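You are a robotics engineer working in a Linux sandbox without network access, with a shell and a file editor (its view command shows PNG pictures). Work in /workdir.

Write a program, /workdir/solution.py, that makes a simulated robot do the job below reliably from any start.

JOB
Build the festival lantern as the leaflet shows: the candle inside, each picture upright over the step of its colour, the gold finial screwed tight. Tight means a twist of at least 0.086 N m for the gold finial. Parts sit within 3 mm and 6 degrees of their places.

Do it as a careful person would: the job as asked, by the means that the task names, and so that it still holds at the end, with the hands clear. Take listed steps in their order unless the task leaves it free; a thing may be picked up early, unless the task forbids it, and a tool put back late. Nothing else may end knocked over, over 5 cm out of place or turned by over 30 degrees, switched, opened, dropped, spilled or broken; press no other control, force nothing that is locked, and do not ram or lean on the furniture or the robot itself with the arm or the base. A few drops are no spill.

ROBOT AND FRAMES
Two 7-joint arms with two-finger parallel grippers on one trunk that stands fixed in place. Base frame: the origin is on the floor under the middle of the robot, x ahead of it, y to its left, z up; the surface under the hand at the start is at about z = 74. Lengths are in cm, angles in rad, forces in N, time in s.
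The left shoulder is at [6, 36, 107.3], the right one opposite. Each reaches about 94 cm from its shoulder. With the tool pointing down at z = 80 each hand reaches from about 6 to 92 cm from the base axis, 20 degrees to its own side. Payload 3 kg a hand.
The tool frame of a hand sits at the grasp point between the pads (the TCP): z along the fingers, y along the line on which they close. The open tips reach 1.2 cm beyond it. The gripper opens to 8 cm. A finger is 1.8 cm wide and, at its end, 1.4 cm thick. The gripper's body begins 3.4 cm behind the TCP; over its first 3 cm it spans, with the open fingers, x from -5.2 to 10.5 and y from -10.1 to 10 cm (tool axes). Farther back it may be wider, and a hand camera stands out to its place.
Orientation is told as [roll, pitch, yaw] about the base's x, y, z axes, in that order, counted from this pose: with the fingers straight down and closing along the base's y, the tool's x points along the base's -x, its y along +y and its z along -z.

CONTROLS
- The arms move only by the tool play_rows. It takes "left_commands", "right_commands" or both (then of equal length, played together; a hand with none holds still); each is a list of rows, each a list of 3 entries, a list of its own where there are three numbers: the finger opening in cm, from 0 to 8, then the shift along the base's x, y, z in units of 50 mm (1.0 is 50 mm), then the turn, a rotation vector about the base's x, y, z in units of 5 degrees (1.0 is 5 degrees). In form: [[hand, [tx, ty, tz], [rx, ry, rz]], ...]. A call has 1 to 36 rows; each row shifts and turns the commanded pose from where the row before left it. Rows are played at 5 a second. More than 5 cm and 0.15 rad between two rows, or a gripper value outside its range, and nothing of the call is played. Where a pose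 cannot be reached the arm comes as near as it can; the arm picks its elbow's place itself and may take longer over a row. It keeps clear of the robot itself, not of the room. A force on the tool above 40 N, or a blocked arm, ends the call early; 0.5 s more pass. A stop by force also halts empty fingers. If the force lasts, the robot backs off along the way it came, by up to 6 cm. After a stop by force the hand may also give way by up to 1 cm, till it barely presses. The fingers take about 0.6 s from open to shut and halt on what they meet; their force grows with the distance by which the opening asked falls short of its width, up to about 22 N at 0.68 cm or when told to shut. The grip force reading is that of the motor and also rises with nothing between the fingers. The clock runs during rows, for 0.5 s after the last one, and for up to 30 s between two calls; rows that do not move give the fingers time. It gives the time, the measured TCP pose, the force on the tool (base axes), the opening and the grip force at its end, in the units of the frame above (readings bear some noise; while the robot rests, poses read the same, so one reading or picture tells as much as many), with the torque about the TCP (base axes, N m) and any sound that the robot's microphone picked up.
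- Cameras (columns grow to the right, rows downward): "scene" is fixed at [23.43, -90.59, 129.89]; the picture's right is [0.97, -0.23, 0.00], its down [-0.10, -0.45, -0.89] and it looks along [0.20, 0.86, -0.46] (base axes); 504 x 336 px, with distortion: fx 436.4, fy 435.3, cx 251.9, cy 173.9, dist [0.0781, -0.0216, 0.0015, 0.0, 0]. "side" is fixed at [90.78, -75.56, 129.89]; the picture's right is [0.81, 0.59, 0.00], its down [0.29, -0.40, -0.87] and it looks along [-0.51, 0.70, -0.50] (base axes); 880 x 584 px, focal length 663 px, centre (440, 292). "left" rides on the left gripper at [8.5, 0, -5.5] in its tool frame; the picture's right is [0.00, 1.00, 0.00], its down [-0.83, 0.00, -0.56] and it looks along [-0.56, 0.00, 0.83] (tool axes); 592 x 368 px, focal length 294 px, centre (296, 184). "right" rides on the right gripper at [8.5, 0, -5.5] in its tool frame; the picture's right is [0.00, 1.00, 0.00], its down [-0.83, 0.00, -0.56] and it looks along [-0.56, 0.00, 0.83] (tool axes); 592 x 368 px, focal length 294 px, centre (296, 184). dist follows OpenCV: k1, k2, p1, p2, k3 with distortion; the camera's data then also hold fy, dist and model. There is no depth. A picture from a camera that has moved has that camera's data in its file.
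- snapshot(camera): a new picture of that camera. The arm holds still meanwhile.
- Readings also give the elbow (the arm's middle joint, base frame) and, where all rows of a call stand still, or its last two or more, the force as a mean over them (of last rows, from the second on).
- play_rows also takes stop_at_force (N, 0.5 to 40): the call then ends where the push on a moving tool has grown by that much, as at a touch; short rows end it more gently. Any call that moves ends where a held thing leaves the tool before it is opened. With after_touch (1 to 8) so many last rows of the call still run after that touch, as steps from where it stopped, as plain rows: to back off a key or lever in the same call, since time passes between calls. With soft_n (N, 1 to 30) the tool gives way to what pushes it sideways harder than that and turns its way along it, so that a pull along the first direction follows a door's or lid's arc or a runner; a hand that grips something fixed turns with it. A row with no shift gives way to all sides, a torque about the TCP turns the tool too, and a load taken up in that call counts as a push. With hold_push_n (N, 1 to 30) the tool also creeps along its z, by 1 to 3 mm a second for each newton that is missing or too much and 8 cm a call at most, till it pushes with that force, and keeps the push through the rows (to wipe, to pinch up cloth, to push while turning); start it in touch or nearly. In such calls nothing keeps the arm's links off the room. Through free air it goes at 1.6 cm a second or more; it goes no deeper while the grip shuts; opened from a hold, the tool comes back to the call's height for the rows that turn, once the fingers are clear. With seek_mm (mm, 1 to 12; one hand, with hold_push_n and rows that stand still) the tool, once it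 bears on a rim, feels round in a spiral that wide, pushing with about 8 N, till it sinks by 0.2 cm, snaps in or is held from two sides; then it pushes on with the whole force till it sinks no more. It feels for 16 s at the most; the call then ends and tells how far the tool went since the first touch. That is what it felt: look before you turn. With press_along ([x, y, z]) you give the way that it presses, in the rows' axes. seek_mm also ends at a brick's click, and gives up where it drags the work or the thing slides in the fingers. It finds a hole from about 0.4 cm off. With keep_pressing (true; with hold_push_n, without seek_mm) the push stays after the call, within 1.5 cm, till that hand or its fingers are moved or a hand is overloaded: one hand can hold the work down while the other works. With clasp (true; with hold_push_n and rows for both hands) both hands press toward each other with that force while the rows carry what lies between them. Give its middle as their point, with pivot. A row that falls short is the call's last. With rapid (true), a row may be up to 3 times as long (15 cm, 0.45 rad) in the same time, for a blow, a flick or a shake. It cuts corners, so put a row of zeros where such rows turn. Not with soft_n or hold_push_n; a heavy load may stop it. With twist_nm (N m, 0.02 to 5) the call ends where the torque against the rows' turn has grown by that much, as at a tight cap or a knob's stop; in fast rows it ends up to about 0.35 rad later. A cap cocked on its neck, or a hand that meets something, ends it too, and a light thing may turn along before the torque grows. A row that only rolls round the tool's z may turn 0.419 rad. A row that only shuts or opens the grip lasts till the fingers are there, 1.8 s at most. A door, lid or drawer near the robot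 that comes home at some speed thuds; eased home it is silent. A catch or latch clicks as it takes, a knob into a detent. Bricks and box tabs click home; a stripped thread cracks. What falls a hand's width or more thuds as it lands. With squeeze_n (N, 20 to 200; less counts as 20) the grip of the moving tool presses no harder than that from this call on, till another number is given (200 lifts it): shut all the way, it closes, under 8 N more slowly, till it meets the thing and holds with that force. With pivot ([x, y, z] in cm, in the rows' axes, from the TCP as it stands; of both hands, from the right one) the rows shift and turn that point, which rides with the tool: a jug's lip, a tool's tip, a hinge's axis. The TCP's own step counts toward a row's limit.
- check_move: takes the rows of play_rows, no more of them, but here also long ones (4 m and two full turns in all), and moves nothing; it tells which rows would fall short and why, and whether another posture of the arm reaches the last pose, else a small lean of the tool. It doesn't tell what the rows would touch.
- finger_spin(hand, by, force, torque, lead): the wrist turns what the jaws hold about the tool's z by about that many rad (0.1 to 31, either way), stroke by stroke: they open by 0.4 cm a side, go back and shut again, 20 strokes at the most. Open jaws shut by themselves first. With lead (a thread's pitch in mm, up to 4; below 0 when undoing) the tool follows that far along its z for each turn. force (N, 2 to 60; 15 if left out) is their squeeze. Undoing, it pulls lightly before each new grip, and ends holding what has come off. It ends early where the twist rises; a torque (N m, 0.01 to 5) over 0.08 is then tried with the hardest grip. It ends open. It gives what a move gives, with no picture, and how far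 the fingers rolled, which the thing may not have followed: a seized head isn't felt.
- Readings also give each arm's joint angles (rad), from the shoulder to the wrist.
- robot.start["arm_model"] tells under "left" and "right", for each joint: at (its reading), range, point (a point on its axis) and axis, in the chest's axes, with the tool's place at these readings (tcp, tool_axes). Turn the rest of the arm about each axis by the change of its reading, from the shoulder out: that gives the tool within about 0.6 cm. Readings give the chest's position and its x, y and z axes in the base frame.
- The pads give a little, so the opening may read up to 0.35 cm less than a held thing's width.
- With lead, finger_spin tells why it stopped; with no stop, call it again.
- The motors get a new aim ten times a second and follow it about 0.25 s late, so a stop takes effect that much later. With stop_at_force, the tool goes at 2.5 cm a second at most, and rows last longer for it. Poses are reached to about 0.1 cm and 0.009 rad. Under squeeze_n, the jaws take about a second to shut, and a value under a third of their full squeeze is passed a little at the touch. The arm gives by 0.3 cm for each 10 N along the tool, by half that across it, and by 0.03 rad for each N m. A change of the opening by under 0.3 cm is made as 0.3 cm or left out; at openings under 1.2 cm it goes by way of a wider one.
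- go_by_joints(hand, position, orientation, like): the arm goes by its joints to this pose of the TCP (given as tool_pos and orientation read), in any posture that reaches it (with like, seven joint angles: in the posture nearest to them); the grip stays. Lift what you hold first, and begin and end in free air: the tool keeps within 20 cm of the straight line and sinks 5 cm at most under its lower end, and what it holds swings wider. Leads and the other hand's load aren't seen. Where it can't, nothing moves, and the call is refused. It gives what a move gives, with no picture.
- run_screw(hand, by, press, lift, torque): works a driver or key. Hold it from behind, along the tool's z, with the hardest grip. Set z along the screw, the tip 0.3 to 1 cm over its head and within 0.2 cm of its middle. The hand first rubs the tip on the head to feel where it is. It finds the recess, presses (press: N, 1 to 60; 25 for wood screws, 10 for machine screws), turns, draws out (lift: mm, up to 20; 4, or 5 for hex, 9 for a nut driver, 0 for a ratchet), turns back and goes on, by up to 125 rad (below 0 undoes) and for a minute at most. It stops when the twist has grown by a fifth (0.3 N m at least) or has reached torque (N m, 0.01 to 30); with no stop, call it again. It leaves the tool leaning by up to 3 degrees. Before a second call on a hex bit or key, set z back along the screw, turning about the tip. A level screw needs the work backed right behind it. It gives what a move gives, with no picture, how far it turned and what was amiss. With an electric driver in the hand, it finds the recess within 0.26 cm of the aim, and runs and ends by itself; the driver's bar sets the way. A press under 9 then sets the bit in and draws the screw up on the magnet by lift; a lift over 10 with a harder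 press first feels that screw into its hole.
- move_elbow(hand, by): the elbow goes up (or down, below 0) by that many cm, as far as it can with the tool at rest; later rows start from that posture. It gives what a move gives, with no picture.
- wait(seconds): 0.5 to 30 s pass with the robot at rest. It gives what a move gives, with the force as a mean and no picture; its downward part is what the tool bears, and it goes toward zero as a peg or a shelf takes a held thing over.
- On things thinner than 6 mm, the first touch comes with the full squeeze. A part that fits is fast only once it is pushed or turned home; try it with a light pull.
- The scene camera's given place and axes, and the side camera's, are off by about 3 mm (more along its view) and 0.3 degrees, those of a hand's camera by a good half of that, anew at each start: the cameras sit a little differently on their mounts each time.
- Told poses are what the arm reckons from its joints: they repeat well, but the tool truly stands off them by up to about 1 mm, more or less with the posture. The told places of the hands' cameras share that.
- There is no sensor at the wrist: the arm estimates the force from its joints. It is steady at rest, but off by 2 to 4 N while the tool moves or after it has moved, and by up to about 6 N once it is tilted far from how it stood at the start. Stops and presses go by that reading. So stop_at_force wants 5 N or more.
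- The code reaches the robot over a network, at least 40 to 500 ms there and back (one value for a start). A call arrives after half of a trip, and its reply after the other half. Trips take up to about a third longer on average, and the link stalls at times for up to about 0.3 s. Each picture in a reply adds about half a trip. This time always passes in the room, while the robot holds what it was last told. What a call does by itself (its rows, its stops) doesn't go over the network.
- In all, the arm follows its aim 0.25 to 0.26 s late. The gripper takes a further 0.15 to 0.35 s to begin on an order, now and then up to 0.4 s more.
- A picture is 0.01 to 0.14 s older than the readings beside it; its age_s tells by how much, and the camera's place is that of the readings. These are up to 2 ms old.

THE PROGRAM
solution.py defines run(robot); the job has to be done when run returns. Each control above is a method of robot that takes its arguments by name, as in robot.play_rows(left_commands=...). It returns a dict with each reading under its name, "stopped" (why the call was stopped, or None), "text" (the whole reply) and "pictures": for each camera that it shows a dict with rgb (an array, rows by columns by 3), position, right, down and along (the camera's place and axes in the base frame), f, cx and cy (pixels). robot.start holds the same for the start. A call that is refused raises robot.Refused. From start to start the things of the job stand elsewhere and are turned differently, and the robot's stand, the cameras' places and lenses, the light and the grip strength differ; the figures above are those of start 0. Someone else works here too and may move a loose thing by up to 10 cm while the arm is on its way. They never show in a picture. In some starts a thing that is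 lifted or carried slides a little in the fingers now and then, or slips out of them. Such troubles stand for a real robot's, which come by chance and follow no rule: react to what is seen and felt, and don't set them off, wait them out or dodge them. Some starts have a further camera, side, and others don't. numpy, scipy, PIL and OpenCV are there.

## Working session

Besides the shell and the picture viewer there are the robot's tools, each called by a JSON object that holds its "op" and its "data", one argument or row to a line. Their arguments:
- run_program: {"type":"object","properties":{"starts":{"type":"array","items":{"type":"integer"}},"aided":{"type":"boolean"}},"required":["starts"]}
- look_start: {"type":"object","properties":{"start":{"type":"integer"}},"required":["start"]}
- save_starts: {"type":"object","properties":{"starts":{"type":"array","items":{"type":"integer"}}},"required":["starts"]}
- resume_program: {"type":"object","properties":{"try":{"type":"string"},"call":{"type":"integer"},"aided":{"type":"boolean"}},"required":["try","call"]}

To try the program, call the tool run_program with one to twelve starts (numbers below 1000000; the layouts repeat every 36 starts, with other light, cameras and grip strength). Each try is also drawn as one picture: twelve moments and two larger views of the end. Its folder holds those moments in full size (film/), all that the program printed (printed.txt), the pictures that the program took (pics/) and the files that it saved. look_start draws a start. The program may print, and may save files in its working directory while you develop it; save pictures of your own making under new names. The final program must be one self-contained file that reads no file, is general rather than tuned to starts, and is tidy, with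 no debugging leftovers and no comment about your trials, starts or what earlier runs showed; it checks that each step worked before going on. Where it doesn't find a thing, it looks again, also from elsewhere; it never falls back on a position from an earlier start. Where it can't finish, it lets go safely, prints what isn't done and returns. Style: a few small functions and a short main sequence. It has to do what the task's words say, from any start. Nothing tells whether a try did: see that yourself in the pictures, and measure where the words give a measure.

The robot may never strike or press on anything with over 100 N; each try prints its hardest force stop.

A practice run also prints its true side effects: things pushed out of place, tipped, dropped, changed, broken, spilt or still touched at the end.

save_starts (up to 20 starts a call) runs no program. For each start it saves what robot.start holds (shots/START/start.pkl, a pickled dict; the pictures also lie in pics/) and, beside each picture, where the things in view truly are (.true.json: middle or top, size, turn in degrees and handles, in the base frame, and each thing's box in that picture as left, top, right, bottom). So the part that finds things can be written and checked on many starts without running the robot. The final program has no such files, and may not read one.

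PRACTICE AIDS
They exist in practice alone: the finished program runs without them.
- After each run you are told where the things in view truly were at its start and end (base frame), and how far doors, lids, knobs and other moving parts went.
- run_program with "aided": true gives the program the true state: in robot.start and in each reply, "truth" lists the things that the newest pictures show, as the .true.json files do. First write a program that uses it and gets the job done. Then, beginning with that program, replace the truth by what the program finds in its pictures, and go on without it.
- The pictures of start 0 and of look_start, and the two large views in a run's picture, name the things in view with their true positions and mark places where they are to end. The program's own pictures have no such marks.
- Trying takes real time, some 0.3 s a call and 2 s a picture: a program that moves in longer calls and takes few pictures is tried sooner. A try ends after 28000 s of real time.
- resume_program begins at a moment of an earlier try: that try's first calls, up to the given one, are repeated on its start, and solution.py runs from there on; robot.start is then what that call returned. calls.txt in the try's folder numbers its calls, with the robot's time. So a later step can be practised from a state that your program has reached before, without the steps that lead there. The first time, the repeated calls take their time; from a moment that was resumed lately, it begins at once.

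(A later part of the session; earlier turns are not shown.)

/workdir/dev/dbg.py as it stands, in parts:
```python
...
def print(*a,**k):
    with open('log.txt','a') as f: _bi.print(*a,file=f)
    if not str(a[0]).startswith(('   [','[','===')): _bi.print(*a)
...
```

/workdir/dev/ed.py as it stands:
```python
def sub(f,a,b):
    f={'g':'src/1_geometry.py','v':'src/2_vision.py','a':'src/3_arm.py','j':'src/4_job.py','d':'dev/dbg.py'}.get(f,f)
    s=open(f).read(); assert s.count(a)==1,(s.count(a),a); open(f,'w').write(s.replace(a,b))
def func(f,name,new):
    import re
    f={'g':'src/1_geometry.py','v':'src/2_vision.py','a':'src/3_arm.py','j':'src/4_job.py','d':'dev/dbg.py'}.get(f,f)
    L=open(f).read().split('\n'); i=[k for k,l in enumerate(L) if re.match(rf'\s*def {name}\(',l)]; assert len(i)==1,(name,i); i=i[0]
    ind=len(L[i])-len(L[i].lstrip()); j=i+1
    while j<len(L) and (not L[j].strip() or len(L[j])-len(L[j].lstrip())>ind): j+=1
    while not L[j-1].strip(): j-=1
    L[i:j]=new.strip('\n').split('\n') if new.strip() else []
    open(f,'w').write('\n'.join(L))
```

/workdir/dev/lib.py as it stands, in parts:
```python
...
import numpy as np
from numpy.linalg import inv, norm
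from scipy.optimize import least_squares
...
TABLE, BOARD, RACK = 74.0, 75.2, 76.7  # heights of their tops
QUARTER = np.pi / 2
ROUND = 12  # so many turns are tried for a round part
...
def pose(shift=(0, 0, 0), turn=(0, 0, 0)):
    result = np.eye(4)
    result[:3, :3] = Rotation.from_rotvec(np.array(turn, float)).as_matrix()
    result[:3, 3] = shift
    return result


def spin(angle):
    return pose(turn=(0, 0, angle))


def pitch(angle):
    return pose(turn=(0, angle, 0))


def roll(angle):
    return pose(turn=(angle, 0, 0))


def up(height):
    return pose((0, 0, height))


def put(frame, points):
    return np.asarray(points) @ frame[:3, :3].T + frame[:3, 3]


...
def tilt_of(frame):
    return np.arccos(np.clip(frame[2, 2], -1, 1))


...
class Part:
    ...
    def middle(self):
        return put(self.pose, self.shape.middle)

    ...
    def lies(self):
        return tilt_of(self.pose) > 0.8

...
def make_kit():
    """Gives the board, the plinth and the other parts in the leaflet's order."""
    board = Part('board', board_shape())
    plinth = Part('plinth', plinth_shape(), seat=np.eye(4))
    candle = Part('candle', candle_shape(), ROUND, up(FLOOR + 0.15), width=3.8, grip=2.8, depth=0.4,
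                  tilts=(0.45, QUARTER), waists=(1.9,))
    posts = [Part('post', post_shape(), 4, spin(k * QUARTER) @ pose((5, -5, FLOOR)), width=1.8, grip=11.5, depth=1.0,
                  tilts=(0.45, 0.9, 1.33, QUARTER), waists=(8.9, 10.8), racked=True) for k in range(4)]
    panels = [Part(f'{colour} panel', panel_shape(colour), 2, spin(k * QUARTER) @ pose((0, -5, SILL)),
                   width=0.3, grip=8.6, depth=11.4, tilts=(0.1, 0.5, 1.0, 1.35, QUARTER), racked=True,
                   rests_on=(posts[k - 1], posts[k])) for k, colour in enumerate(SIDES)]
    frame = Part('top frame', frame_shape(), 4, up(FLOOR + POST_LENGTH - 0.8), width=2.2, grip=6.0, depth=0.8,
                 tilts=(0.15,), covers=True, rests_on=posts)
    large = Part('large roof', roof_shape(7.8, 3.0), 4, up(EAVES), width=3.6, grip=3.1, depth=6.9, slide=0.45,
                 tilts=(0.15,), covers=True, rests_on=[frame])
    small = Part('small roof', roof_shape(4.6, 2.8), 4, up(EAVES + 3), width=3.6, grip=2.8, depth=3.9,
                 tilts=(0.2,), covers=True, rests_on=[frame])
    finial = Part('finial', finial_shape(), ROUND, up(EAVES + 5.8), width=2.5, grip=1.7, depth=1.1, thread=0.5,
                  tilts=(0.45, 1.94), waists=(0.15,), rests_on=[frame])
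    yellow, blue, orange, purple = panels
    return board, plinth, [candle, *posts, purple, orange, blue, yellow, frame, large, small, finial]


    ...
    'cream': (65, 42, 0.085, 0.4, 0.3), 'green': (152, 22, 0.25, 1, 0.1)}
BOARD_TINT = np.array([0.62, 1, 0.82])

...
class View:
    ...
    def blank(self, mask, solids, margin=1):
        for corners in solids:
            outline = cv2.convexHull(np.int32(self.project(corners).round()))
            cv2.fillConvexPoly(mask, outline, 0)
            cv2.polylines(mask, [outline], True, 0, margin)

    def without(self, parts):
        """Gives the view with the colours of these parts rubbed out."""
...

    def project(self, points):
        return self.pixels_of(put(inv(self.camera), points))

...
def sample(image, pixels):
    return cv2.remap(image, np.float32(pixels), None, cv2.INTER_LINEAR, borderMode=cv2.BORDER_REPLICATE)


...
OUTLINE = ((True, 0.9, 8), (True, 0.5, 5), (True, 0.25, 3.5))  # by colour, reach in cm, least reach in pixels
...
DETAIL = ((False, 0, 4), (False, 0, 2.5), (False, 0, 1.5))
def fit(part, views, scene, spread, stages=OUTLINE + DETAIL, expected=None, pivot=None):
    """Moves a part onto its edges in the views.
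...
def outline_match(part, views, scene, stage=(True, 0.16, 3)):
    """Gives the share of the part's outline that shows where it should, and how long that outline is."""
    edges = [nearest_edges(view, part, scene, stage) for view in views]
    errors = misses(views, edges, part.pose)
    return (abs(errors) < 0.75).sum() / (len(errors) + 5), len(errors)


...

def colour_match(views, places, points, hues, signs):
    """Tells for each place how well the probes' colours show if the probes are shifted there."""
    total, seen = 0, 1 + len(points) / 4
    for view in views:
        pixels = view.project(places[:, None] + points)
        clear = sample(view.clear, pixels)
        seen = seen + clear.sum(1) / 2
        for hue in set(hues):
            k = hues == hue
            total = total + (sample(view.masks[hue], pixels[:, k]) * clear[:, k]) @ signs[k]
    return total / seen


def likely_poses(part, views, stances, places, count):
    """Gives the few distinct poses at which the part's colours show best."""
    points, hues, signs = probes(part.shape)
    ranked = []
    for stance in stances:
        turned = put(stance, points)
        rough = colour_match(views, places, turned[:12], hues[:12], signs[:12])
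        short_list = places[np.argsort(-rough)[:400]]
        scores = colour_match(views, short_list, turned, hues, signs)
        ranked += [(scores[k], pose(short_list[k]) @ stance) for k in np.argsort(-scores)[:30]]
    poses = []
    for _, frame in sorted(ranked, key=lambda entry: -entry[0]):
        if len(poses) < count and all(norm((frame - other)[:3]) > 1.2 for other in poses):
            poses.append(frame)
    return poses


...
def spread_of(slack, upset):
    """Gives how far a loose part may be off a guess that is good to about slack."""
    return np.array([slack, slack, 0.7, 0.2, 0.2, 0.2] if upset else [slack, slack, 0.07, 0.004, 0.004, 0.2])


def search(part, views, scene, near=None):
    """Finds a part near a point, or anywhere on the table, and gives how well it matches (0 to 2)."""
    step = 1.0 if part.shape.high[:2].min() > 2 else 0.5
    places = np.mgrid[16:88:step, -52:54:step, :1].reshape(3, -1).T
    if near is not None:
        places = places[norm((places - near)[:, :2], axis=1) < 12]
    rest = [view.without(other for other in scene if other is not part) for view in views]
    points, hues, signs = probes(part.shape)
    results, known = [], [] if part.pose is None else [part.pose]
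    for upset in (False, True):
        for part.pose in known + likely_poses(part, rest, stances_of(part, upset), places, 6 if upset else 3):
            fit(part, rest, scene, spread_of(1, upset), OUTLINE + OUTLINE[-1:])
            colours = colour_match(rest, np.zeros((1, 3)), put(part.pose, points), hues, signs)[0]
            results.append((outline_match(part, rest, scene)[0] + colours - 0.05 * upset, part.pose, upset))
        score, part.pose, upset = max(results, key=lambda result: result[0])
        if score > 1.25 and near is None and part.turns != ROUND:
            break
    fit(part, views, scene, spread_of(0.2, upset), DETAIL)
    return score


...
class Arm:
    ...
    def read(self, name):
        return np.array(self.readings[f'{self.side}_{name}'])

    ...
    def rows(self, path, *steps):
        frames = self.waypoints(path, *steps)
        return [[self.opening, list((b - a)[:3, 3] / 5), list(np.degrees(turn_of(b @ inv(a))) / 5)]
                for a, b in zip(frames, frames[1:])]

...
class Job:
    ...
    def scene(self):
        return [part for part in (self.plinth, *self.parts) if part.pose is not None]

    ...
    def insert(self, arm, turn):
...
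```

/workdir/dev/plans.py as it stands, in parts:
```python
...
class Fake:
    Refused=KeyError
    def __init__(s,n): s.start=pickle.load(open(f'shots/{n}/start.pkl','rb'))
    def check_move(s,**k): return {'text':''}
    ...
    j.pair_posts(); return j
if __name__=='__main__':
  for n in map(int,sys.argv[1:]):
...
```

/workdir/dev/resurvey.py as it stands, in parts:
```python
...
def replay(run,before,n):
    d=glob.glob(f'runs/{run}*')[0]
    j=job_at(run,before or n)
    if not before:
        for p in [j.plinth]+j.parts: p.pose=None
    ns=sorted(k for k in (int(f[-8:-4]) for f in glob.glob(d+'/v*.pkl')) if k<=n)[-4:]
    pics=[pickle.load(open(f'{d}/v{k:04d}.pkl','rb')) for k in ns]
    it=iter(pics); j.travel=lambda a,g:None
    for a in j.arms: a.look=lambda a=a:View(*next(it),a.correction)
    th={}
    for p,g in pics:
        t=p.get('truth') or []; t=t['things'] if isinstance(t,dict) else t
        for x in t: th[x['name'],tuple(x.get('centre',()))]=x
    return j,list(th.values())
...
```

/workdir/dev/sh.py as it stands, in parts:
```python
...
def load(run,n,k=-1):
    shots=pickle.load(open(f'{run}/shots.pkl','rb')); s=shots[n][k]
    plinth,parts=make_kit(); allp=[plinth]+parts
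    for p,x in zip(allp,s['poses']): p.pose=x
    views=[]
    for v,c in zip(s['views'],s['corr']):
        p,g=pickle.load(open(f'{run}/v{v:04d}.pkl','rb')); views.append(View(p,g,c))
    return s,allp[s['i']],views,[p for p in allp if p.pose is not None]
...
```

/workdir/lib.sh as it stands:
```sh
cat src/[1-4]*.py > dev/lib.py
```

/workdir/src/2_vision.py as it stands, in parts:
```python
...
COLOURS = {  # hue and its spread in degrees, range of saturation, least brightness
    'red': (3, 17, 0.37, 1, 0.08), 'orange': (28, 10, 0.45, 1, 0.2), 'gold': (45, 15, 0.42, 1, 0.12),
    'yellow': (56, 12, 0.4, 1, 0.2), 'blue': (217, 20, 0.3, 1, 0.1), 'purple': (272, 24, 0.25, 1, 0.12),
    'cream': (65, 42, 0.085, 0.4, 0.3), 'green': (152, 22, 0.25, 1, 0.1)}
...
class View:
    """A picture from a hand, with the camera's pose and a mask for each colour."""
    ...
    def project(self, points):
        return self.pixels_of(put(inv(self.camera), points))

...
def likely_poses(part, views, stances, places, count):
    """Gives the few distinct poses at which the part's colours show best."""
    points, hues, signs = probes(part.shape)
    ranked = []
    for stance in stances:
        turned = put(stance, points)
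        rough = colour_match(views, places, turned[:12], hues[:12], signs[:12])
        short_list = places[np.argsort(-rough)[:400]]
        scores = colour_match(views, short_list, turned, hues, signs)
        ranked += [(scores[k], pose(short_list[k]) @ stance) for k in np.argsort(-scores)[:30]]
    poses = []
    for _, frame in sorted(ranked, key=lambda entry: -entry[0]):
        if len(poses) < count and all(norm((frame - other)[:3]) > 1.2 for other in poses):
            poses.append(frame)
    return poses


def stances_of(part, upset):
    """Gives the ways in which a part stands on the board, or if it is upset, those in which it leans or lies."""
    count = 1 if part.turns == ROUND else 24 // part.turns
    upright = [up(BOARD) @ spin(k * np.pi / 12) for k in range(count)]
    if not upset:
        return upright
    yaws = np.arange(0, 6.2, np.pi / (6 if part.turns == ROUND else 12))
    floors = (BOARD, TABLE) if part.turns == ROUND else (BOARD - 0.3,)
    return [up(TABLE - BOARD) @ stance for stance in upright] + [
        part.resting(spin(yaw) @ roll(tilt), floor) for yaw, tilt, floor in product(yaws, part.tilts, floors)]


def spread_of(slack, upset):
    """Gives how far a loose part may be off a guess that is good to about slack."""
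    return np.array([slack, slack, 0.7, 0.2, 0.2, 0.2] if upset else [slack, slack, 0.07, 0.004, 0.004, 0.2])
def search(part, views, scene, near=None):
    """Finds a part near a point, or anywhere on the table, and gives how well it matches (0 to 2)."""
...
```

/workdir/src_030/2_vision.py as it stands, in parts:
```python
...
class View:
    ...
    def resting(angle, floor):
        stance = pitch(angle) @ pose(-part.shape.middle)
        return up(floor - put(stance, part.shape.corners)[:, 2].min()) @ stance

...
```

```bash
cd /workdir && cp -r src src_042 && cat dev/off.py && cat > dev/drops.py <<'E'
# drops.py [filter]: searches the dropped panels of run 042 offline
import sys,glob,pickle,re,time,os
sys.path.insert(0,'dev'); import lib; from lib import *
np.set_printoptions(precision=2,suppress=True,linewidth=200)
class Fake:
    Refused=KeyError
    def __init__(s,n): s.start=pickle.load(open(f'shots/{n}/start.pkl','rb'))
    def check_move(s,**k): return {'text':''}
def truth(p):
    t=p.get('truth') or []; return t['things'] if isinstance(t,dict) else t
def cases():
  for s in (0,1,6,7,9,33):
    d=f'runs/042_start{s}'; log=open(d+'/log.txt').read(); ns=sorted(int(f[-8:-4]) for f in glob.glob(d+'/v*.pkl')); prev={}
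    for m in re.finditer(r'=== drop (\w+) panel call (\d+)',log):
        n=int(m[2]); c=pickle.load(open(f'{d}/ck{n:04d}.pkl','rb')); j=Job(Fake(s)); j.park=lambda but=None:None; j.route=lambda a,g:(g,g)
        for p,(a,b,st) in zip([j.plinth]+j.parts,c['poses']): p.pose,p.seated,p.home=a,b,st
        j.board.pose=c['board']; views=[]; t=None
        for k,i in zip([k for k in ns if k>n][:6],(0,0,1,1,1,1)):
            p,g=pickle.load(open(f'{d}/v{k:04d}.pkl','rb')); views.append(View(p,g,c['corr'][i])); t=next((x for x in truth(p) if m[1]+' pic' in x['name']),t)
        for p in j.parts:
            if p.name in prev: p.pose=prev[p.name]
        part=next(p for p in j.parts if p.name.startswith(m[1]))
        yield f'{s}:{m[1]}',j,part,views,t
        prev[part.name]=part.pose
def draw(v,part,s=1):
    im=cv2.resize(np.uint8(v.image)[:,:,::-1],None,fx=s,fy=s,interpolation=cv2.INTER_CUBIC)
    q=put(part.pose,[(-4.15,0,0),(4.15,0,0),(4.4,0,.5),(4.4,0,10.5),(-4.4,0,10.5),(-4.4,0,.5)]); px=np.int32((v.project(q)+.5)*s)
    cv2.polylines(im,[px],True,(255,255,255),1); cv2.line(im,tuple(px[0].tolist()),tuple(px[1].tolist()),(0,0,255),2); return im
def show(part,t): return f"{part.middle()-t['centre']} tilt {np.degrees(tilt_of(part.pose)):.0f}/{t['tilt']} slope {np.degrees(np.arccos(abs(part.pose[2,1]))):.0f}"
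if __name__=='__main__':
  ims=[]; out={}
  for name,j,part,views,t in cases():
    if sys.argv[1:] and name.split(':')[0] not in sys.argv[1:]: continue
    t0=time.time(); s=search(part,views[:4],j.scene()); r=f'{name:10s} {s:.2f} {time.time()-t0:.0f}s '+show(part,t)
    if t['centre'][0]>28:
        t0=time.time(); s=search(part,views[4:],j.scene(),part.middle()); r+=f' | {s:.2f} {time.time()-t0:.0f}s '+show(part,t)
    print(r,flush=True); out[name]=part.pose
    if s<.9: part.pose=None
    else: ims.append(cv2.resize(draw(views[5 if t['centre'][0]>28 else 2],part),None,fx=.66,fy=.66,interpolation=cv2.INTER_AREA))
  while len(ims)%4: ims.append(ims[0]*0)
  cv2.imwrite(f'pics/found{"".join(sys.argv[1:2])}.png',np.vstack([np.hstack(ims[k:k+4]) for k in range(0,len(ims),4)])); pickle.dump(out,open(f'pics/found{"".join(sys.argv[1:2])}.pkl','wb'))
E
cat > dev/x.py <<'E'
from ed import *
func('v','probes','''
def probes(part, count=40):
    """Gives points just inside a part and points beside it, their hues, and +1 or -1 for which."""
    random, shape = np.random.default_rng(0), part.shape
    index = random.choice(np.flatnonzero(np.isin(shape.hues, list(COLOURS))), count)
    inside = shape.points[index] + np.clip(0.5 * (shape.centres - shape.points)[index], -0.4, 0.4)
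    beside, ways, axes = inside.copy(), random.normal(size=(count, 2)), [0, 2 if part.thin else 1]
    beside[:, axes] = shape.middle[axes] + ways / abs(ways / (shape.high - shape.middle + 0.9)[axes]).max(1, keepdims=True)
    return np.stack([inside, beside], 1).reshape(-1, 3), shape.hues[index].repeat(2), np.tile([1, -1], count)
''')
import re
s=open('src/2_vision.py').read().replace('probes(part.shape)','probes(part)'); open('src/2_vision.py','w').write(s)
func('v','stances_of','''
def stances_of(part, upset):
    """Gives the ways in which a part stands on the board, or if it is upset, those in which it leans or lies."""
    count = 1 if part.turns == ROUND else 24 // part.turns
    upright = [up(BOARD) @ spin(k * np.pi / 12) for k in range(count)]
    if not upset:
        return upright
    yaws = np.arange(0, 6.2, np.pi / (6 if part.turns == ROUND else 12))
    floors = (BOARD, TABLE) if part.turns == ROUND else (BOARD - 0.3,)
    skews = np.arange(6 if part.thin else 1) * np.pi / 6
    return [up(TABLE - BOARD) @ stance for stance in upright] + [
        part.resting(spin(yaw) @ roll(tilt) @ pitch(skew), floor)
        for yaw, tilt, skew, floor in product(yaws, part.tilts, skews, floors)]
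''')
sub('g','tilts=(0.1, 0.5, 1.0, 1.35, QUARTER)','tilts=(0.15, 0.5, 1.0, 1.45)')
E
python dev/x.py && sh lib.sh && (OMP_NUM_THREADS=1 python dev/drops.py 0 1 6 > log1.txt 2>&1 & OMP_NUM_THREADS=1 python dev/drops.py 7 9 33 > log2.txt 2>&1; wait; cat log1.txt log2.txt)
```

```text
import sys,glob,json,time,pickle; sys.path[:0]=['.','dev']
from lib import *
import lib as S
from summ import truth
np.set_printoptions(precision=2,suppress=True,linewidth=170)
def pic(f):
    p=json.load(open(f[:-4]+'.json')); p['rgb']=cv2.imread(f)[:,:,::-1]; return p
def overlay(view,parts,scene,scale=2,creases=True):
    im=cv2.resize(np.uint8(view.image[:,:,::-1]*(0.6+0.4*view.clear[...,None])),None,fx=scale,fy=scale,interpolation=cv2.INTER_CUBIC)
    for p in parts:
        e=nearest_edges(view,p,scene,(not creases,0,2))
        if not len(e[0]): continue
        r=abs(misses([view],[e],p.pose)); uv=view.project(put(p.pose,e[0]))
        for (u,v),x in zip((uv+.5)*scale,r): cv2.circle(im,(int(u),int(v)),1,(0,255,0) if x<.4 else (255,0,255),-1)
    return im
def nearest_truth(p,th):
    key={'top frame':'frame'}.get(p.name,p.name).replace(' panel',' picture')
    c=[t for t in th if key in t['name']]
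    return min(c,key=lambda t:norm(np.array(t['centre'])-p.middle())) if c else None
Still running in the background as job /tmp/bash_jobs.1000/0276351e0b7b (pid 8964).
```

```bash
cd /workdir; cat log1.txt log2.txt; ls /tmp/bash_jobs.1000/0276351e0b7b; ps aux | grep drops.py | head
```

```text
0:purple   0.89 73s [ 2.11 -8.46  1.72] tilt 44/28 slope 72 | 1.07 6s [-1.15 -0.05  1.55] tilt 84/28 slope 58
0:orange   0.91 65s [-0.2   0.09  0.13] tilt 90/90 slope 61 | 1.53 5s [-0.14 -0.05  0.22] tilt 90/90 slope 62
0:yellow   1.69 66s [0.03 0.01 0.11] tilt 25/25 slope 65 | 1.49 6s [ 0.04 -0.1   0.08] tilt 25/25 slope 65
1:purple   1.62 67s [0.05 0.15 0.02] tilt 92/93 slope 6 | 1.77 6s [0.05 0.07 0.05] tilt 92/93 slope 6
1:orange   1.80 67s [0.03 0.12 0.24] tilt 89/90 slope 3 | 1.77 6s [0.09 0.13 0.11] tilt 90/90 slope 4
6:purple   1.66 70s [0.04 0.19 0.12] tilt 95/96 slope 6
6:orange   1.73 65s [0.26 0.02 0.29] tilt 93/93 slope 6
6:blue     1.16 56s [-1.37 -0.25 -0.12] tilt 91/90 slope 9 | 1.59 5s [ 0.18  0.13 -0.17] tilt 91/90 slope 9
6:yellow   1.63 62s [0.05 0.15 0.17] tilt 89/90 slope 13
7:purple   0.86 70s [-8.33  1.88 -0.25] tilt 92/90 slope 74 | 1.69 5s [-0.06  0.08  0.05] tilt 90/90 slope 75
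7:orange   1.43 70s [-2.26 -2.73  2.55] tilt 76/135 slope 49
7:blue     1.67 71s [-0.07  0.09  0.14] tilt 89/90 slope 1 | 1.66 6s [-0.03  0.08  0.23] tilt 89/90 slope 1
9:purple   1.05 71s [ 0.14  0.08 -0.27] tilt 166/17 slope 84 | 1.34 6s [ 0.21  0.14 -0.  ] tilt 165/17 slope 86
9:orange   0.61 73s [42.58 56.1   0.17] tilt 30/7 slope 82 | 0.00 4s [42.58 56.1   0.17] tilt 30/7 slope 82
9:yellow   1.21 70s [36.09  5.67 81.05] tilt 65/90 slope 83
33:purple  0.89 61s [ 0.33 -3.19  0.64] tilt 77/13 slope 78 | 0.71 4s [-8.74  2.35 -0.07] tilt 84/13 slope 89
33:orange  0.79 57s [-8.65 -8.83  1.08] tilt 31/6 slope 81 | 1.01 4s [ 0.61 -3.6  -1.18] tilt 93/6 slope 85
33:blue    1.07 59s [-6.07 -0.72 -0.21] tilt 86/67 slope 15 | 1.09 5s [-6.1  -0.95 -0.49] tilt 95/67 slope 25
33:yellow  1.39 55s [-0.08  0.07  0.09] tilt 6/6 slope 84 | 1.36 4s [-0.    0.06  0.1 ] tilt 6/6 slope 84
pid
rc
stderr
stdout
waiter
agent     8999  0.0  0.0   4324  2636 ?        S    09:59   0:00 grep drops.py
```

```bash
cd /workdir && cat > dev/x.py <<'E'
from ed import *
func('v','colour_match','''
def colours_at(views, points, hues):
    """Gives for each point how many views show it at all, and how many show it in each of the hues."""
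    counts = 0
    for view in views:
        pixels = view.project(points).reshape(len(points), -1, 2)
        counts = counts + np.array([sample(mask * view.clear, pixels) for mask in (1, *map(view.masks.get, hues))])
    return counts.reshape(-1, *points.shape[:-1])


def colour_match(part, views):
    """Tells how well the part's colours show at its pose, and not beside it."""
    points, hues, signs = probes(part)
    hues, index = np.unique(hues, return_inverse=True)
    counts = colours_at(views, put(part.pose, points), hues)
    return np.choose(index, counts[1:]) @ signs / (1 + len(points) / 4 + counts[0].sum() / 2)
''')
func('v','likely_poses','''
def likely_poses(part, views, stances, low, high, count):
    """Gives the few distinct poses, shifted from a stance by between low and high, at which the part's colours show best."""
    points, hues, signs = probes(part)
    hues, index = np.unique(hues, return_inverse=True)
    cells = np.int32([put(stance, points) / CELL + 0.5 for stance in stances] + np.array(1000)) - 1000
    first, size = cells.min((0, 1)), np.int32(np.subtract(high, low) / CELL) + 1
    grid = np.moveaxis(np.indices(size + cells.max((0, 1)) - first), 0, -1)
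    counts = colours_at(views, (grid + first) * CELL + low, hues)
    stride = 2 if len(stances) > 100 else 1
    shares = sliding_window_view(counts[1:] / (counts[0] + 0.5), size, (1, 2, 3))[..., ::stride, ::stride, ::stride]
    ranked = []
    for stance, probed in zip(stances, cells - first):
        scores = np.tensordot(np.float32(signs), shares[(index, *probed.T)], 1)
        for k in np.argpartition(-scores.ravel(), 30)[:30]:
            ranked.append((scores.flat[k], low + np.multiply(np.unravel_index(k, scores.shape), stride * CELL), stance))
    poses = []
    for _, shift, stance in sorted(ranked, key=lambda entry: -entry[0])[:1000]:
        frame = pose(shift) @ stance
        if len(poses) < count and all(norm((frame - other)[:3]) > 1.2 for other in poses):
            poses.append(frame)
    return poses
''')
func('v','stances_of','''
def stances_of(part, upset):
    """Gives the ways in which a part stands on the board, or if it is upset, stands, leans or lies on the table."""
    count = 1 if part.turns == ROUND else 24 // part.turns
    stances = [spin(k * np.pi / 12) for k in range(count)]
    if upset:
        yaws = np.arange(0, 6.2, np.pi / (6 if part.turns == ROUND else 12))
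        skews = np.arange(6 if part.thin else 1) * np.pi / 6
        stances += [spin(yaw) @ roll(tilt) @ pitch(skew) for yaw, tilt, skew in product(yaws, part.tilts, skews)]
    return [part.resting(stance, TABLE if upset else BOARD) for stance in stances]
''')
func('v','search','''
def search(part, views, scene, near=None):
    """Finds a part near a point, or anywhere on the table, and gives how well it matches (0 to 2)."""
    low, high = ((16, -52), (88, 54)) if near is None else (near[:2] - 11, near[:2] + 11)
    rest = [view.without(other for other in scene if other is not part) for view in views]
    results, known = [], [] if part.pose is None else [part.pose]
    for upset in (False, True):
        guesses = likely_poses(part, rest, stances_of(part, upset), (*low, 0), (*high, 4 * upset), 3 + 5 * upset)
        for part.pose in known + guesses:
            fit(part, rest, scene, spread_of(1, upset), OUTLINE + OUTLINE[-1:])
            results.append((outline_match(part, rest, scene)[0] + colour_match(part, rest) - 0.05 * upset, part.pose, upset))
        score, part.pose, upset = max(results, key=lambda result: result[0])
        if score > 1.25 and near is None and part.turns != ROUND:
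            break
    fit(part, views, scene, spread_of(0.2, upset), DETAIL)
    return score
''')
sub('v',"BOARD_TINT =","CELL = 0.5  # of the grid on which parts are looked for\nBOARD_TINT =")
sub('g',"from numpy.linalg","from numpy.lib.stride_tricks import sliding_window_view\nfrom numpy.linalg")
sub('g','tilts=(0.15, 0.5, 1.0, 1.45)','tilts=(0.08, 0.28, 0.55, 1.0, 1.45)')
E
python dev/x.py && sh lib.sh && (OMP_NUM_THREADS=1 timeout 500 python dev/drops.py 0 1 6 > log1.txt 2>&1 & OMP_NUM_THREADS=1 timeout 500 python dev/drops.py 7 9 33 > log2.txt 2>&1; wait; cat log1.txt log2.txt)
```

```text
0:purple   0.91 5s [-0.91 -0.6   2.01] tilt 87/28 slope 46 | 1.18 1s [-0.91  0.2   1.31] tilt 87/28 slope 62
0:orange   1.08 5s [-0.08  0.05  0.3 ] tilt 90/90 slope 62 | 1.63 1s [-0.09 -0.05  0.11] tilt 90/90 slope 62
0:yellow   1.69 5s [0.03 0.01 0.12] tilt 25/25 slope 65 | 1.49 1s [ 0.04 -0.1   0.08] tilt 25/25 slope 65
1:purple   1.62 5s [0.05 0.16 0.03] tilt 92/93 slope 6 | 1.77 1s [0.05 0.07 0.05] tilt 92/93 slope 6
1:orange   1.80 5s [0.03 0.12 0.24] tilt 89/90 slope 3 | 1.77 1s [0.09 0.13 0.12] tilt 90/90 slope 5
6:purple   1.66 5s [0.04 0.19 0.12] tilt 95/96 slope 6
6:orange   1.73 5s [0.26 0.02 0.29] tilt 93/93 slope 6
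6:blue     1.63 6s [ 0.15  0.05 -0.14] tilt 89/90 slope 9 | 1.66 1s [ 0.17  0.13 -0.16] tilt 89/90 slope 9
6:yellow   1.71 6s [0.02 0.11 0.16] tilt 90/90 slope 13
7:purple   0.87 5s [-8.01  1.86  0.16] tilt 91/90 slope 74 | 1.69 1s [-0.05  0.08  0.05] tilt 90/90 slope 75
7:orange   1.40 5s [-2.42 -2.62  2.87] tilt 74/135 slope 47
7:blue     1.67 5s [-0.07  0.09  0.13] tilt 89/90 slope 1 | 1.66 1s [-0.03  0.08  0.23] tilt 89/90 slope 1
9:purple   1.23 5s [-0.03  0.16 -0.08] tilt 165/17 slope 85 | 1.39 1s [ 0.22  0.06 -0.03] tilt 165/17 slope 85
9:orange   0.67 5s [39.87 52.55  3.92] tilt 31/7 slope 81 | 0.00 1s [39.87 52.55  3.92] tilt 31/7 slope 81
9:yellow   1.31 5s [36.63  5.65 83.29] tilt 59/90 slope 90
33:purple  1.16 5s [-0.1  -0.02  0.27] tilt 14/13 slope 76 | 1.09 1s [-0.66  0.21  0.97] tilt 90/13 slope 77
33:orange  0.99 5s [-0.65 -2.44  0.04] tilt 95/6 slope 58 | 1.23 1s [-1.51 -0.54  2.01] tilt 80/6 slope 86
33:blue    1.07 6s [-6.07 -0.72 -0.22] tilt 86/67 slope 15 | 1.09 1s [-6.1  -0.93 -0.5 ] tilt 95/67 slope 24
33:yellow  1.33 5s [-0.05  0.02  0.12] tilt 5/6 slope 85 | 1.36 1s [0.   0.05 0.1 ] tilt 6/6 slope 84
```

```bash
cd /workdir && cat > dev/x.py <<'E'
from drops import *
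want=sys.argv[1:]; rows=[]
for name,j,part,views,t in cases():
    if name not in want: continue
    s=search(part,views[:4],j.scene()); row=[]
    for v in views[2:]:
        im=draw(v,part,2); c=np.int32(v.project(np.array(t['centre']))*2); im=cv2.copyMakeBorder(im,400,400,400,400,0); r=150 if len(row)<2 else 300
        row.append(cv2.resize(im[c[1]+400-r:c[1]+400+r,c[0]+400-r:c[0]+400+r],(300,300)))
    rows.append(np.hstack(row))
cv2.imwrite('pics/x.png',np.vstack(rows))
E
python dev/x.py 0:purple 7:purple 33:purple 33:orange 33:blue
```

```text
(no output)
```

View /workdir/pics/x.png

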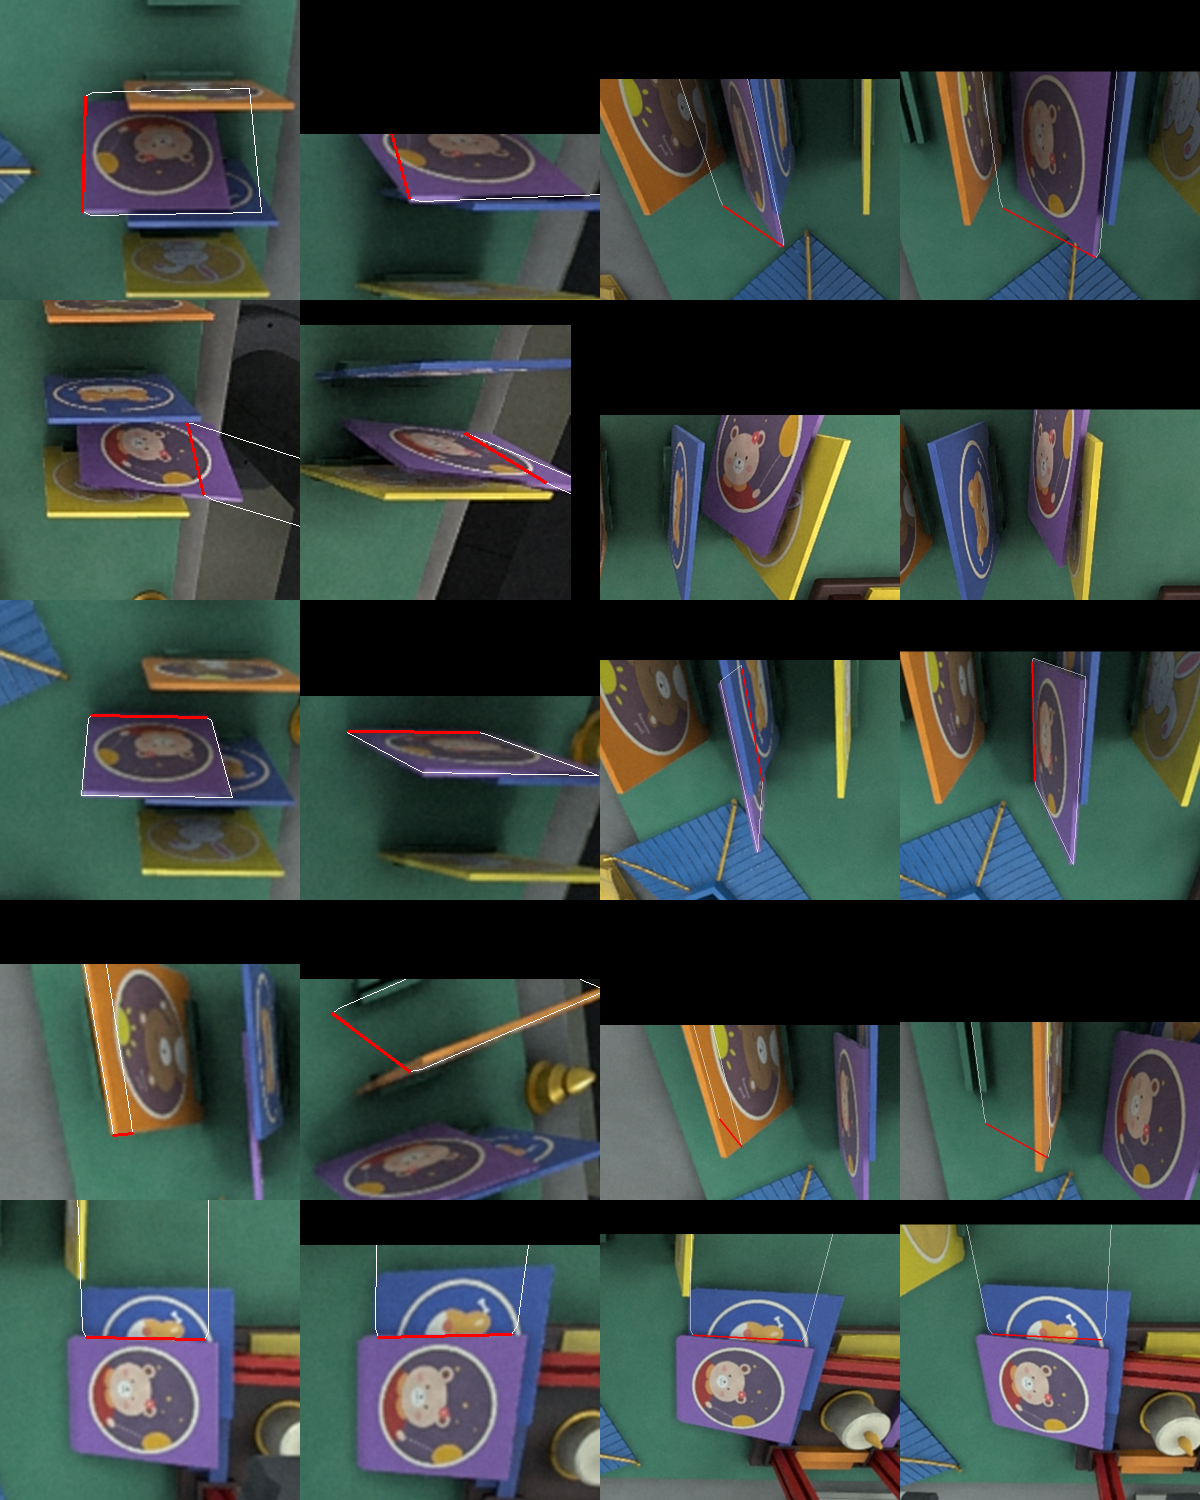

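```bash
cd /workdir && cat > dev/x.py <<'E'
from drops import *
want=sys.argv[1:]; out={}
for name,j,part,views,t in cases():
    if name not in want: continue
    sc=j.scene(); rest=[v.without(o for o in sc if o is not part) for v in views[:4]]
    g=likely_poses(part,rest,stances_of(part,True),(16,-52,0),(88,54,4),60); res=[]; t0=time.time()
    for k,part.pose in enumerate(g):
        c0=colour_match(part,rest); fit(part,rest,sc,spread_of(1,True),OUTLINE+OUTLINE[-1:])
        res.append((k,round(c0,2),round(outline_match(part,rest,sc)[0],2),round(colour_match(part,rest),2),show(part,t),norm(part.middle()-t['centre'])))
    print(name,len(g),time.time()-t0,[r[0] for r in res if r[-1]<.6])
    for r in sorted(res,key=lambda r:-r[2]-r[3])[:3]: print('  ',*r[:-1])
    part.pose=None
E
OMP_NUM_THREADS=1 python dev/x.py 0:purple 7:purple  9:purple > log1.txt & OMP_NUM_THREADS=1 python dev/x.py 33:purple 33:orange 6:blue; wait; cat log1.txt
```

```text
6:blue 60 5.695330381393433 [1, 2, 6, 10, 39, 50]
   1 0.58 0.92 0.76 [ 0.14  0.05 -0.12] tilt 89/90 slope 9
   2 0.55 0.92 0.76 [ 0.14  0.05 -0.11] tilt 89/90 slope 9
   6 0.5 0.92 0.76 [ 0.14  0.05 -0.11] tilt 89/90 slope 9
33:purple 60 5.690150260925293 [6, 20, 31, 59]
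   6 0.43 0.73 0.48 [-0.16 -0.1   0.12] tilt 15/13 slope 75
   20 0.32 0.73 0.47 [-0.16 -0.11  0.09] tilt 15/13 slope 75
   31 0.29 0.64 0.46 [-0.19 -0.15  0.  ] tilt 165/13 slope 75
33:orange 60 4.8943397998809814 []
   0 0.45 0.59 0.45 [-0.68 -2.51  0.06] tilt 94/6 slope 58
   22 0.4 0.59 0.44 [-0.68 -2.51  0.05] tilt 94/6 slope 58
   5 0.39 0.54 0.43 [-0.78 -1.8   1.26] tilt 94/6 slope 71
0:purple 60 4.685060262680054 []
   16 0.33 0.57 0.47 [ 0.22 -2.44  2.41] tilt 131/28 slope 49
   34 0.25 0.52 0.49 [-1.03 -0.17  1.09] tilt 88/28 slope 54
   48 0.45 0.49 0.51 [-0.39 -2.41  3.67] tilt 124/28 slope 55
7:purple 60 5.305773973464966 []
   1 0.43 0.43 0.49 [-8.13  1.76  0.25] tilt 86/90 slope 74
   38 0.33 0.43 0.41 [-8.97  1.78 -0.49] tilt 98/90 slope 76
   7 0.38 0.4 0.41 [-7.21  3.85 -0.47] tilt 91/90 slope 77
9:purple 60 5.949888706207275 [1, 4, 47, 59]
   1 0.39 0.74 0.54 [0.1  0.13 0.23] tilt 164/17 slope 84
   4 0.43 0.72 0.55 [0.08 0.12 0.24] tilt 164/17 slope 84
   59 0.28 0.73 0.54 [0.1  0.14 0.25] tilt 164/17 slope 84
```

```bash
cd /workdir && cat > dev/y.py <<'E'
from ed import *
sub('v','''    def project(self, points):''','''    def filled(self, hue):
        """Gives the view with each patch of this hue filled in, as a panel's is round its picture."""
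        view, mask = copy(self), self.masks[hue].copy()
        for outline in cv2.findContours(np.uint8(mask), cv2.RETR_EXTERNAL, cv2.CHAIN_APPROX_SIMPLE)[0]:
            cv2.fillConvexPoly(mask, cv2.convexHull(outline), 1)
        view.masks = {hue: mask}
        return view

    def project(self, points):''')
sub('v','''    results, known =''','''    patches = [view.filled(part.shape.hues[0]) for view in rest] if part.thin else rest
    results, known =''')
sub('v','likely_poses(part, rest,','likely_poses(part, patches,')
sub('v','colour_match(part, rest)','colour_match(part, patches)')
E
python dev/y.py && sh lib.sh && (OMP_NUM_THREADS=1 timeout 500 python dev/drops.py 0 1 6 > log1.txt 2>&1 & OMP_NUM_THREADS=1 timeout 500 python dev/drops.py 7 9 33 > log2.txt 2>&1; wait; cat log1.txt log2.txt)
```

```text
0:purple   0.97 5s [ 0.27 -2.61  2.49] tilt 133/28 slope 51 | 0.93 1s [ 0.12 -1.52  1.55] tilt 133/28 slope 43
0:orange   0.62 5s [ 0.93 -0.87  2.43] tilt 153/90 slope 63 | 0.60 1s [-0.1   1.65 -0.15] tilt 83/90 slope 64
0:yellow   1.69 5s [0.03 0.01 0.12] tilt 25/25 slope 65 | 1.50 1s [ 0.04 -0.1   0.08] tilt 25/25 slope 65
1:purple   1.63 5s [0.05 0.16 0.03] tilt 92/93 slope 6 | 1.77 1s [0.05 0.07 0.05] tilt 92/93 slope 6
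1:orange   1.82 5s [0.03 0.12 0.24] tilt 89/90 slope 3 | 1.77 1s [0.09 0.13 0.11] tilt 90/90 slope 4
6:purple   1.69 5s [0.04 0.19 0.12] tilt 95/96 slope 6
6:orange   1.71 4s [0.26 0.02 0.29] tilt 93/93 slope 6
6:blue     1.65 5s [ 0.15  0.05 -0.13] tilt 89/90 slope 9 | 1.66 1s [ 0.17  0.13 -0.16] tilt 89/90 slope 9
6:yellow   1.75 5s [0.02 0.11 0.16] tilt 90/90 slope 13
7:purple   0.77 5s [-7.28  3.87 -0.65] tilt 92/90 slope 77 | 1.70 1s [-0.05  0.08  0.05] tilt 90/90 slope 75
7:orange   1.34 5s [-1.18 -3.02  3.46] tilt 44/135 slope 53
7:blue     1.69 5s [-0.07  0.09  0.14] tilt 89/90 slope 1 | 1.69 1s [-0.03  0.08  0.23] tilt 89/90 slope 1
9:purple   1.23 5s [-0.03  0.16 -0.08] tilt 165/17 slope 85 | 1.27 1s [ 0.22  0.06 -0.03] tilt 165/17 slope 85
9:orange   0.64 5s [-5.16 -0.55 -0.36] tilt 122/7 slope 82 | 0.92 1s [-0.33  4.63 -5.17] tilt 86/7 slope 4
9:yellow   1.35 5s [37.12 11.24 77.51] tilt 87/90 slope 57
33:purple  1.18 5s [-0.1  -0.02  0.27] tilt 14/13 slope 76 | 1.10 1s [-0.67  0.23  1.01] tilt 89/13 slope 77
33:orange  0.99 4s [-0.65 -2.44  0.04] tilt 95/6 slope 58 | 0.93 1s [ 0.42 -3.05 -4.3 ] tilt 93/6 slope 89
33:blue    1.00 4s [24.37 16.86  1.8 ] tilt 66/67 slope 65 | 1.31 1s [24.79 18.48  3.97] tilt 51/67 slope 42
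33:yellow  1.42 5s [-0.05  0.02  0.12] tilt 5/6 slope 85 | 1.38 1s [0.   0.05 0.1 ] tilt 6/6 slope 84
```

```bash
cd /workdir && cat > dev/x.py <<'E'
from drops import *
want=sys.argv[1:]; rows=[]
for name,j,part,views,t in cases():
    if name not in want: continue
    sc=j.scene(); h=part.shape.hues[0]; row=[]
    for v in views[:4]:
        m=v.without(o for o in sc if o is not part); m=(m.masks[h]+m.filled(h).masks[h])*120+15*v.clear
        c=np.int32(v.project(np.array(t['centre']))); r=70
        for im in (np.uint8(v.image)[:,:,::-1],np.uint8(np.dstack([m]*3))):
            im=cv2.copyMakeBorder(im,400,400,400,400,0); row.append(cv2.resize(im[c[1]+400-r:c[1]+400+r,c[0]+400-r:c[0]+400+r],(190,190)))
    rows.append(np.hstack(row))
cv2.imwrite('pics/x.png',np.vstack(rows))
E
python dev/x.py 0:purple 0:orange 7:purple 33:purple 33:orange 9:orange
```

```text
(no output)
```

View /workdir/pics/x.png

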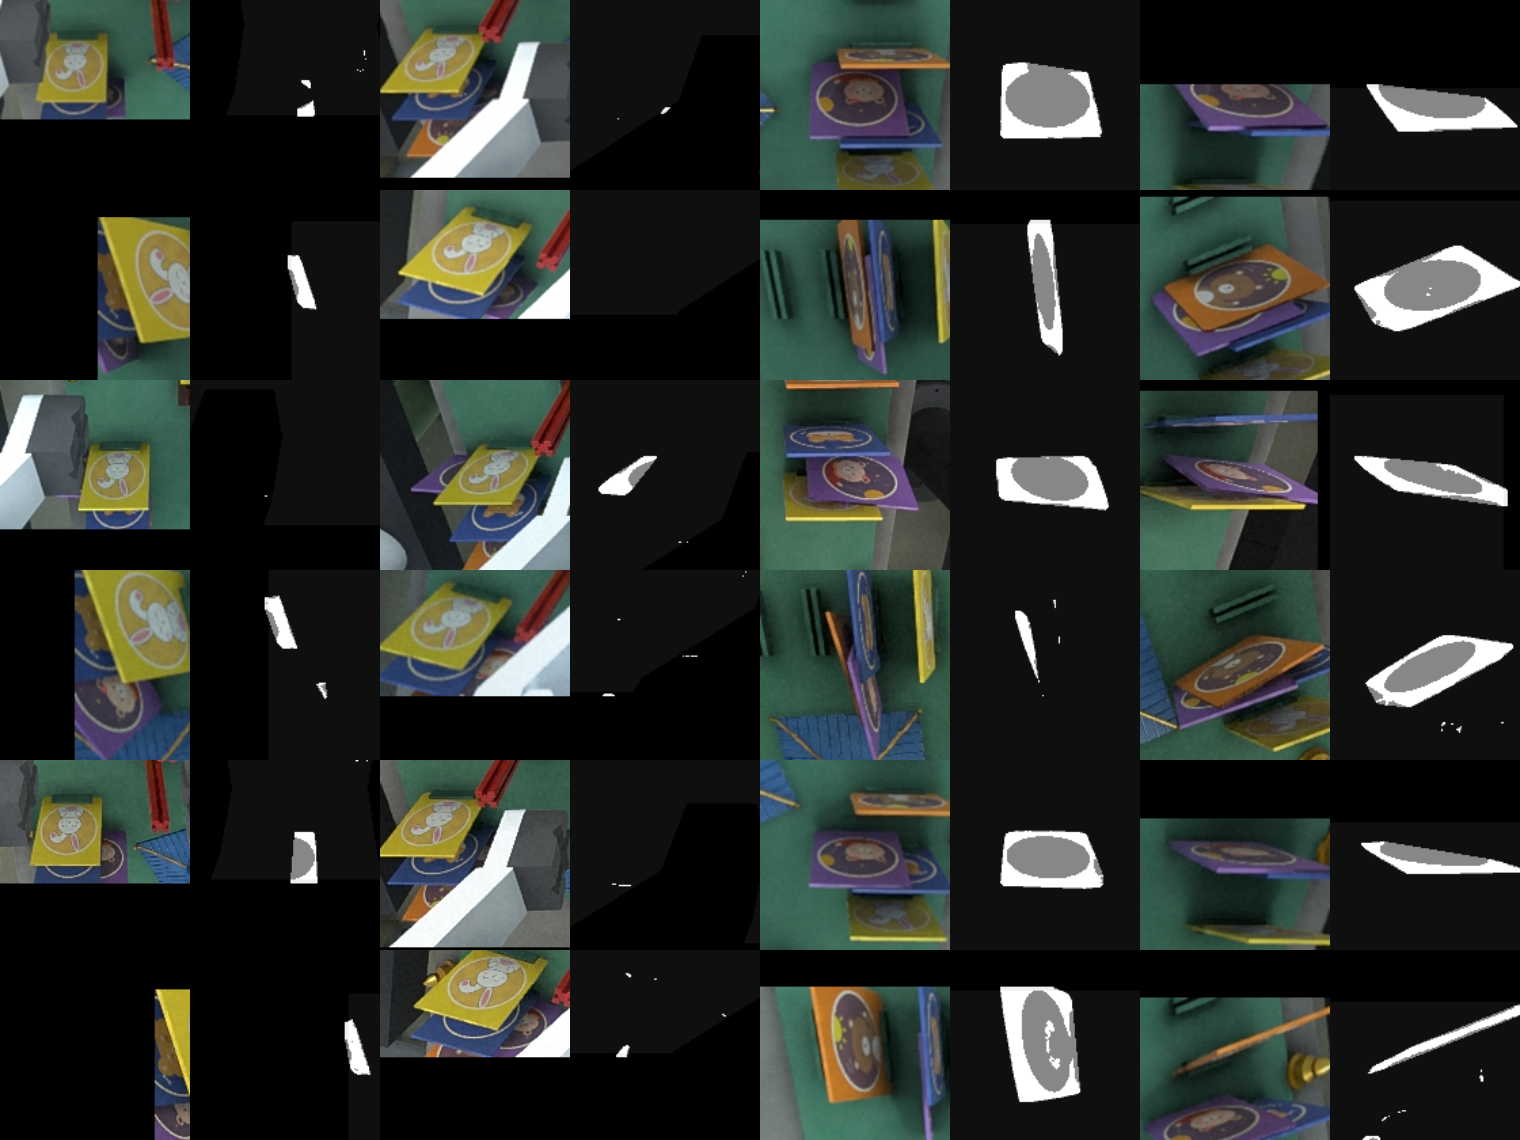

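```bash
cd /workdir && cat > dev/y.py <<'E'
from ed import *
func('v','filled','''
    def patches_of(self, part, others):
        """Gives the view with a panel's picture painted over in its colour, and blind where other parts show."""
        view = copy(self)
        view.masks = {hue: self.masks[hue].copy() for hue in set(part.shape.hues) & set(COLOURS)}
        for mask in view.masks.values() if part.thin else ():
            for outline in cv2.findContours(np.uint8(mask), cv2.RETR_EXTERNAL, cv2.CHAIN_APPROX_SIMPLE)[0]:
                cv2.fillConvexPoly(mask, cv2.convexHull(outline), 1)
        free = self.clear.copy()
        self.blank(free, [put(other.pose, corners) for other in others for _, corners in other.shape.solids])
        view.clear = self.clear * np.max([free, *view.masks.values()], axis=0)
        return view
''')
sub('v','''    rest = [view.without(other for other in scene if other is not part) for view in views]
    patches = [view.filled(part.shape.hues[0]) for view in rest] if part.thin else rest
''','''    others = [other for other in scene if other is not part]
    rest = [view.without(others) for view in views]
    patches = [view.patches_of(part, others) for view in rest]
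''')
E
python dev/y.py && sh lib.sh && (OMP_NUM_THREADS=1 timeout 500 python dev/drops.py 0 1 6 > log1.txt 2>&1 & OMP_NUM_THREADS=1 timeout 500 python dev/drops.py 7 9 33 > log2.txt 2>&1; wait; cat log1.txt log2.txt)
```

```text
0:purple   1.14 4s [-0.91 -0.6   2.01] tilt 87/28 slope 46 | 1.27 1s [-0.91  0.2   1.31] tilt 87/28 slope 62
0:orange   0.77 5s [11.36 25.78  2.18] tilt 36/90 slope 55 | 0.48 1s [12.73 27.22 -2.86] tilt 84/90 slope 26
0:yellow   1.69 5s [0.03 0.01 0.12] tilt 25/25 slope 65 | 1.56 1s [ 0.04 -0.1   0.08] tilt 25/25 slope 65
1:purple   1.65 5s [0.05 0.16 0.03] tilt 92/93 slope 6 | 1.79 1s [0.05 0.07 0.05] tilt 92/93 slope 6
1:orange   2.01 5s [0.03 0.12 0.24] tilt 89/90 slope 3 | 1.88 1s [0.09 0.13 0.11] tilt 90/90 slope 4
6:purple   1.77 4s [0.04 0.19 0.12] tilt 95/96 slope 6
6:orange   1.80 5s [0.26 0.02 0.29] tilt 93/93 slope 6
6:blue     1.82 6s [ 0.15  0.05 -0.13] tilt 89/90 slope 9 | 1.77 1s [ 0.17  0.13 -0.16] tilt 89/90 slope 9
6:yellow   1.76 5s [0.05 0.15 0.17] tilt 89/90 slope 13
7:purple   1.36 5s [-0.09  0.02  0.08] tilt 90/90 slope 74 | 1.84 1s [-0.06  0.07  0.06] tilt 90/90 slope 75
7:orange   1.12 5s [ 1.36 -3.08  4.95] tilt 0/135 slope 90
7:blue     1.85 5s [-0.07  0.09  0.14] tilt 89/90 slope 1 | 1.76 1s [-0.03  0.08  0.23] tilt 89/90 slope 1
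9:purple   1.08 5s [-0.68  0.13  0.98] tilt 74/17 slope 84 | 1.07 1s [-0.38 -0.65  1.85] tilt 66/17 slope 85
9:orange   0.67 5s [-0.6  -0.32  0.87] tilt 92/7 slope 80 | 1.04 1s [-0.42  4.42 -4.45] tilt 88/7 slope 5
9:yellow   1.35 5s [37.12 11.24 77.51] tilt 87/90 slope 57
33:purple  1.33 5s [-0.1  -0.02  0.27] tilt 14/13 slope 76 | 1.11 1s [ 0.02 -0.04  0.06] tilt 13/13 slope 77
33:orange  0.81 6s [-0.21 -0.12  2.4 ] tilt 5/6 slope 85 | 1.39 1s [-0.67 -0.39  0.83] tilt 93/6 slope 89
33:blue    1.39 5s [0.   0.14 0.23] tilt 112/67 slope 22 | 1.27 1s [-0.07  0.05  0.32] tilt 112/67 slope 22
33:yellow  1.46 5s [-0.05  0.02  0.12] tilt 5/6 slope 85 | 1.41 1s [0.   0.05 0.1 ] tilt 6/6 slope 84
```

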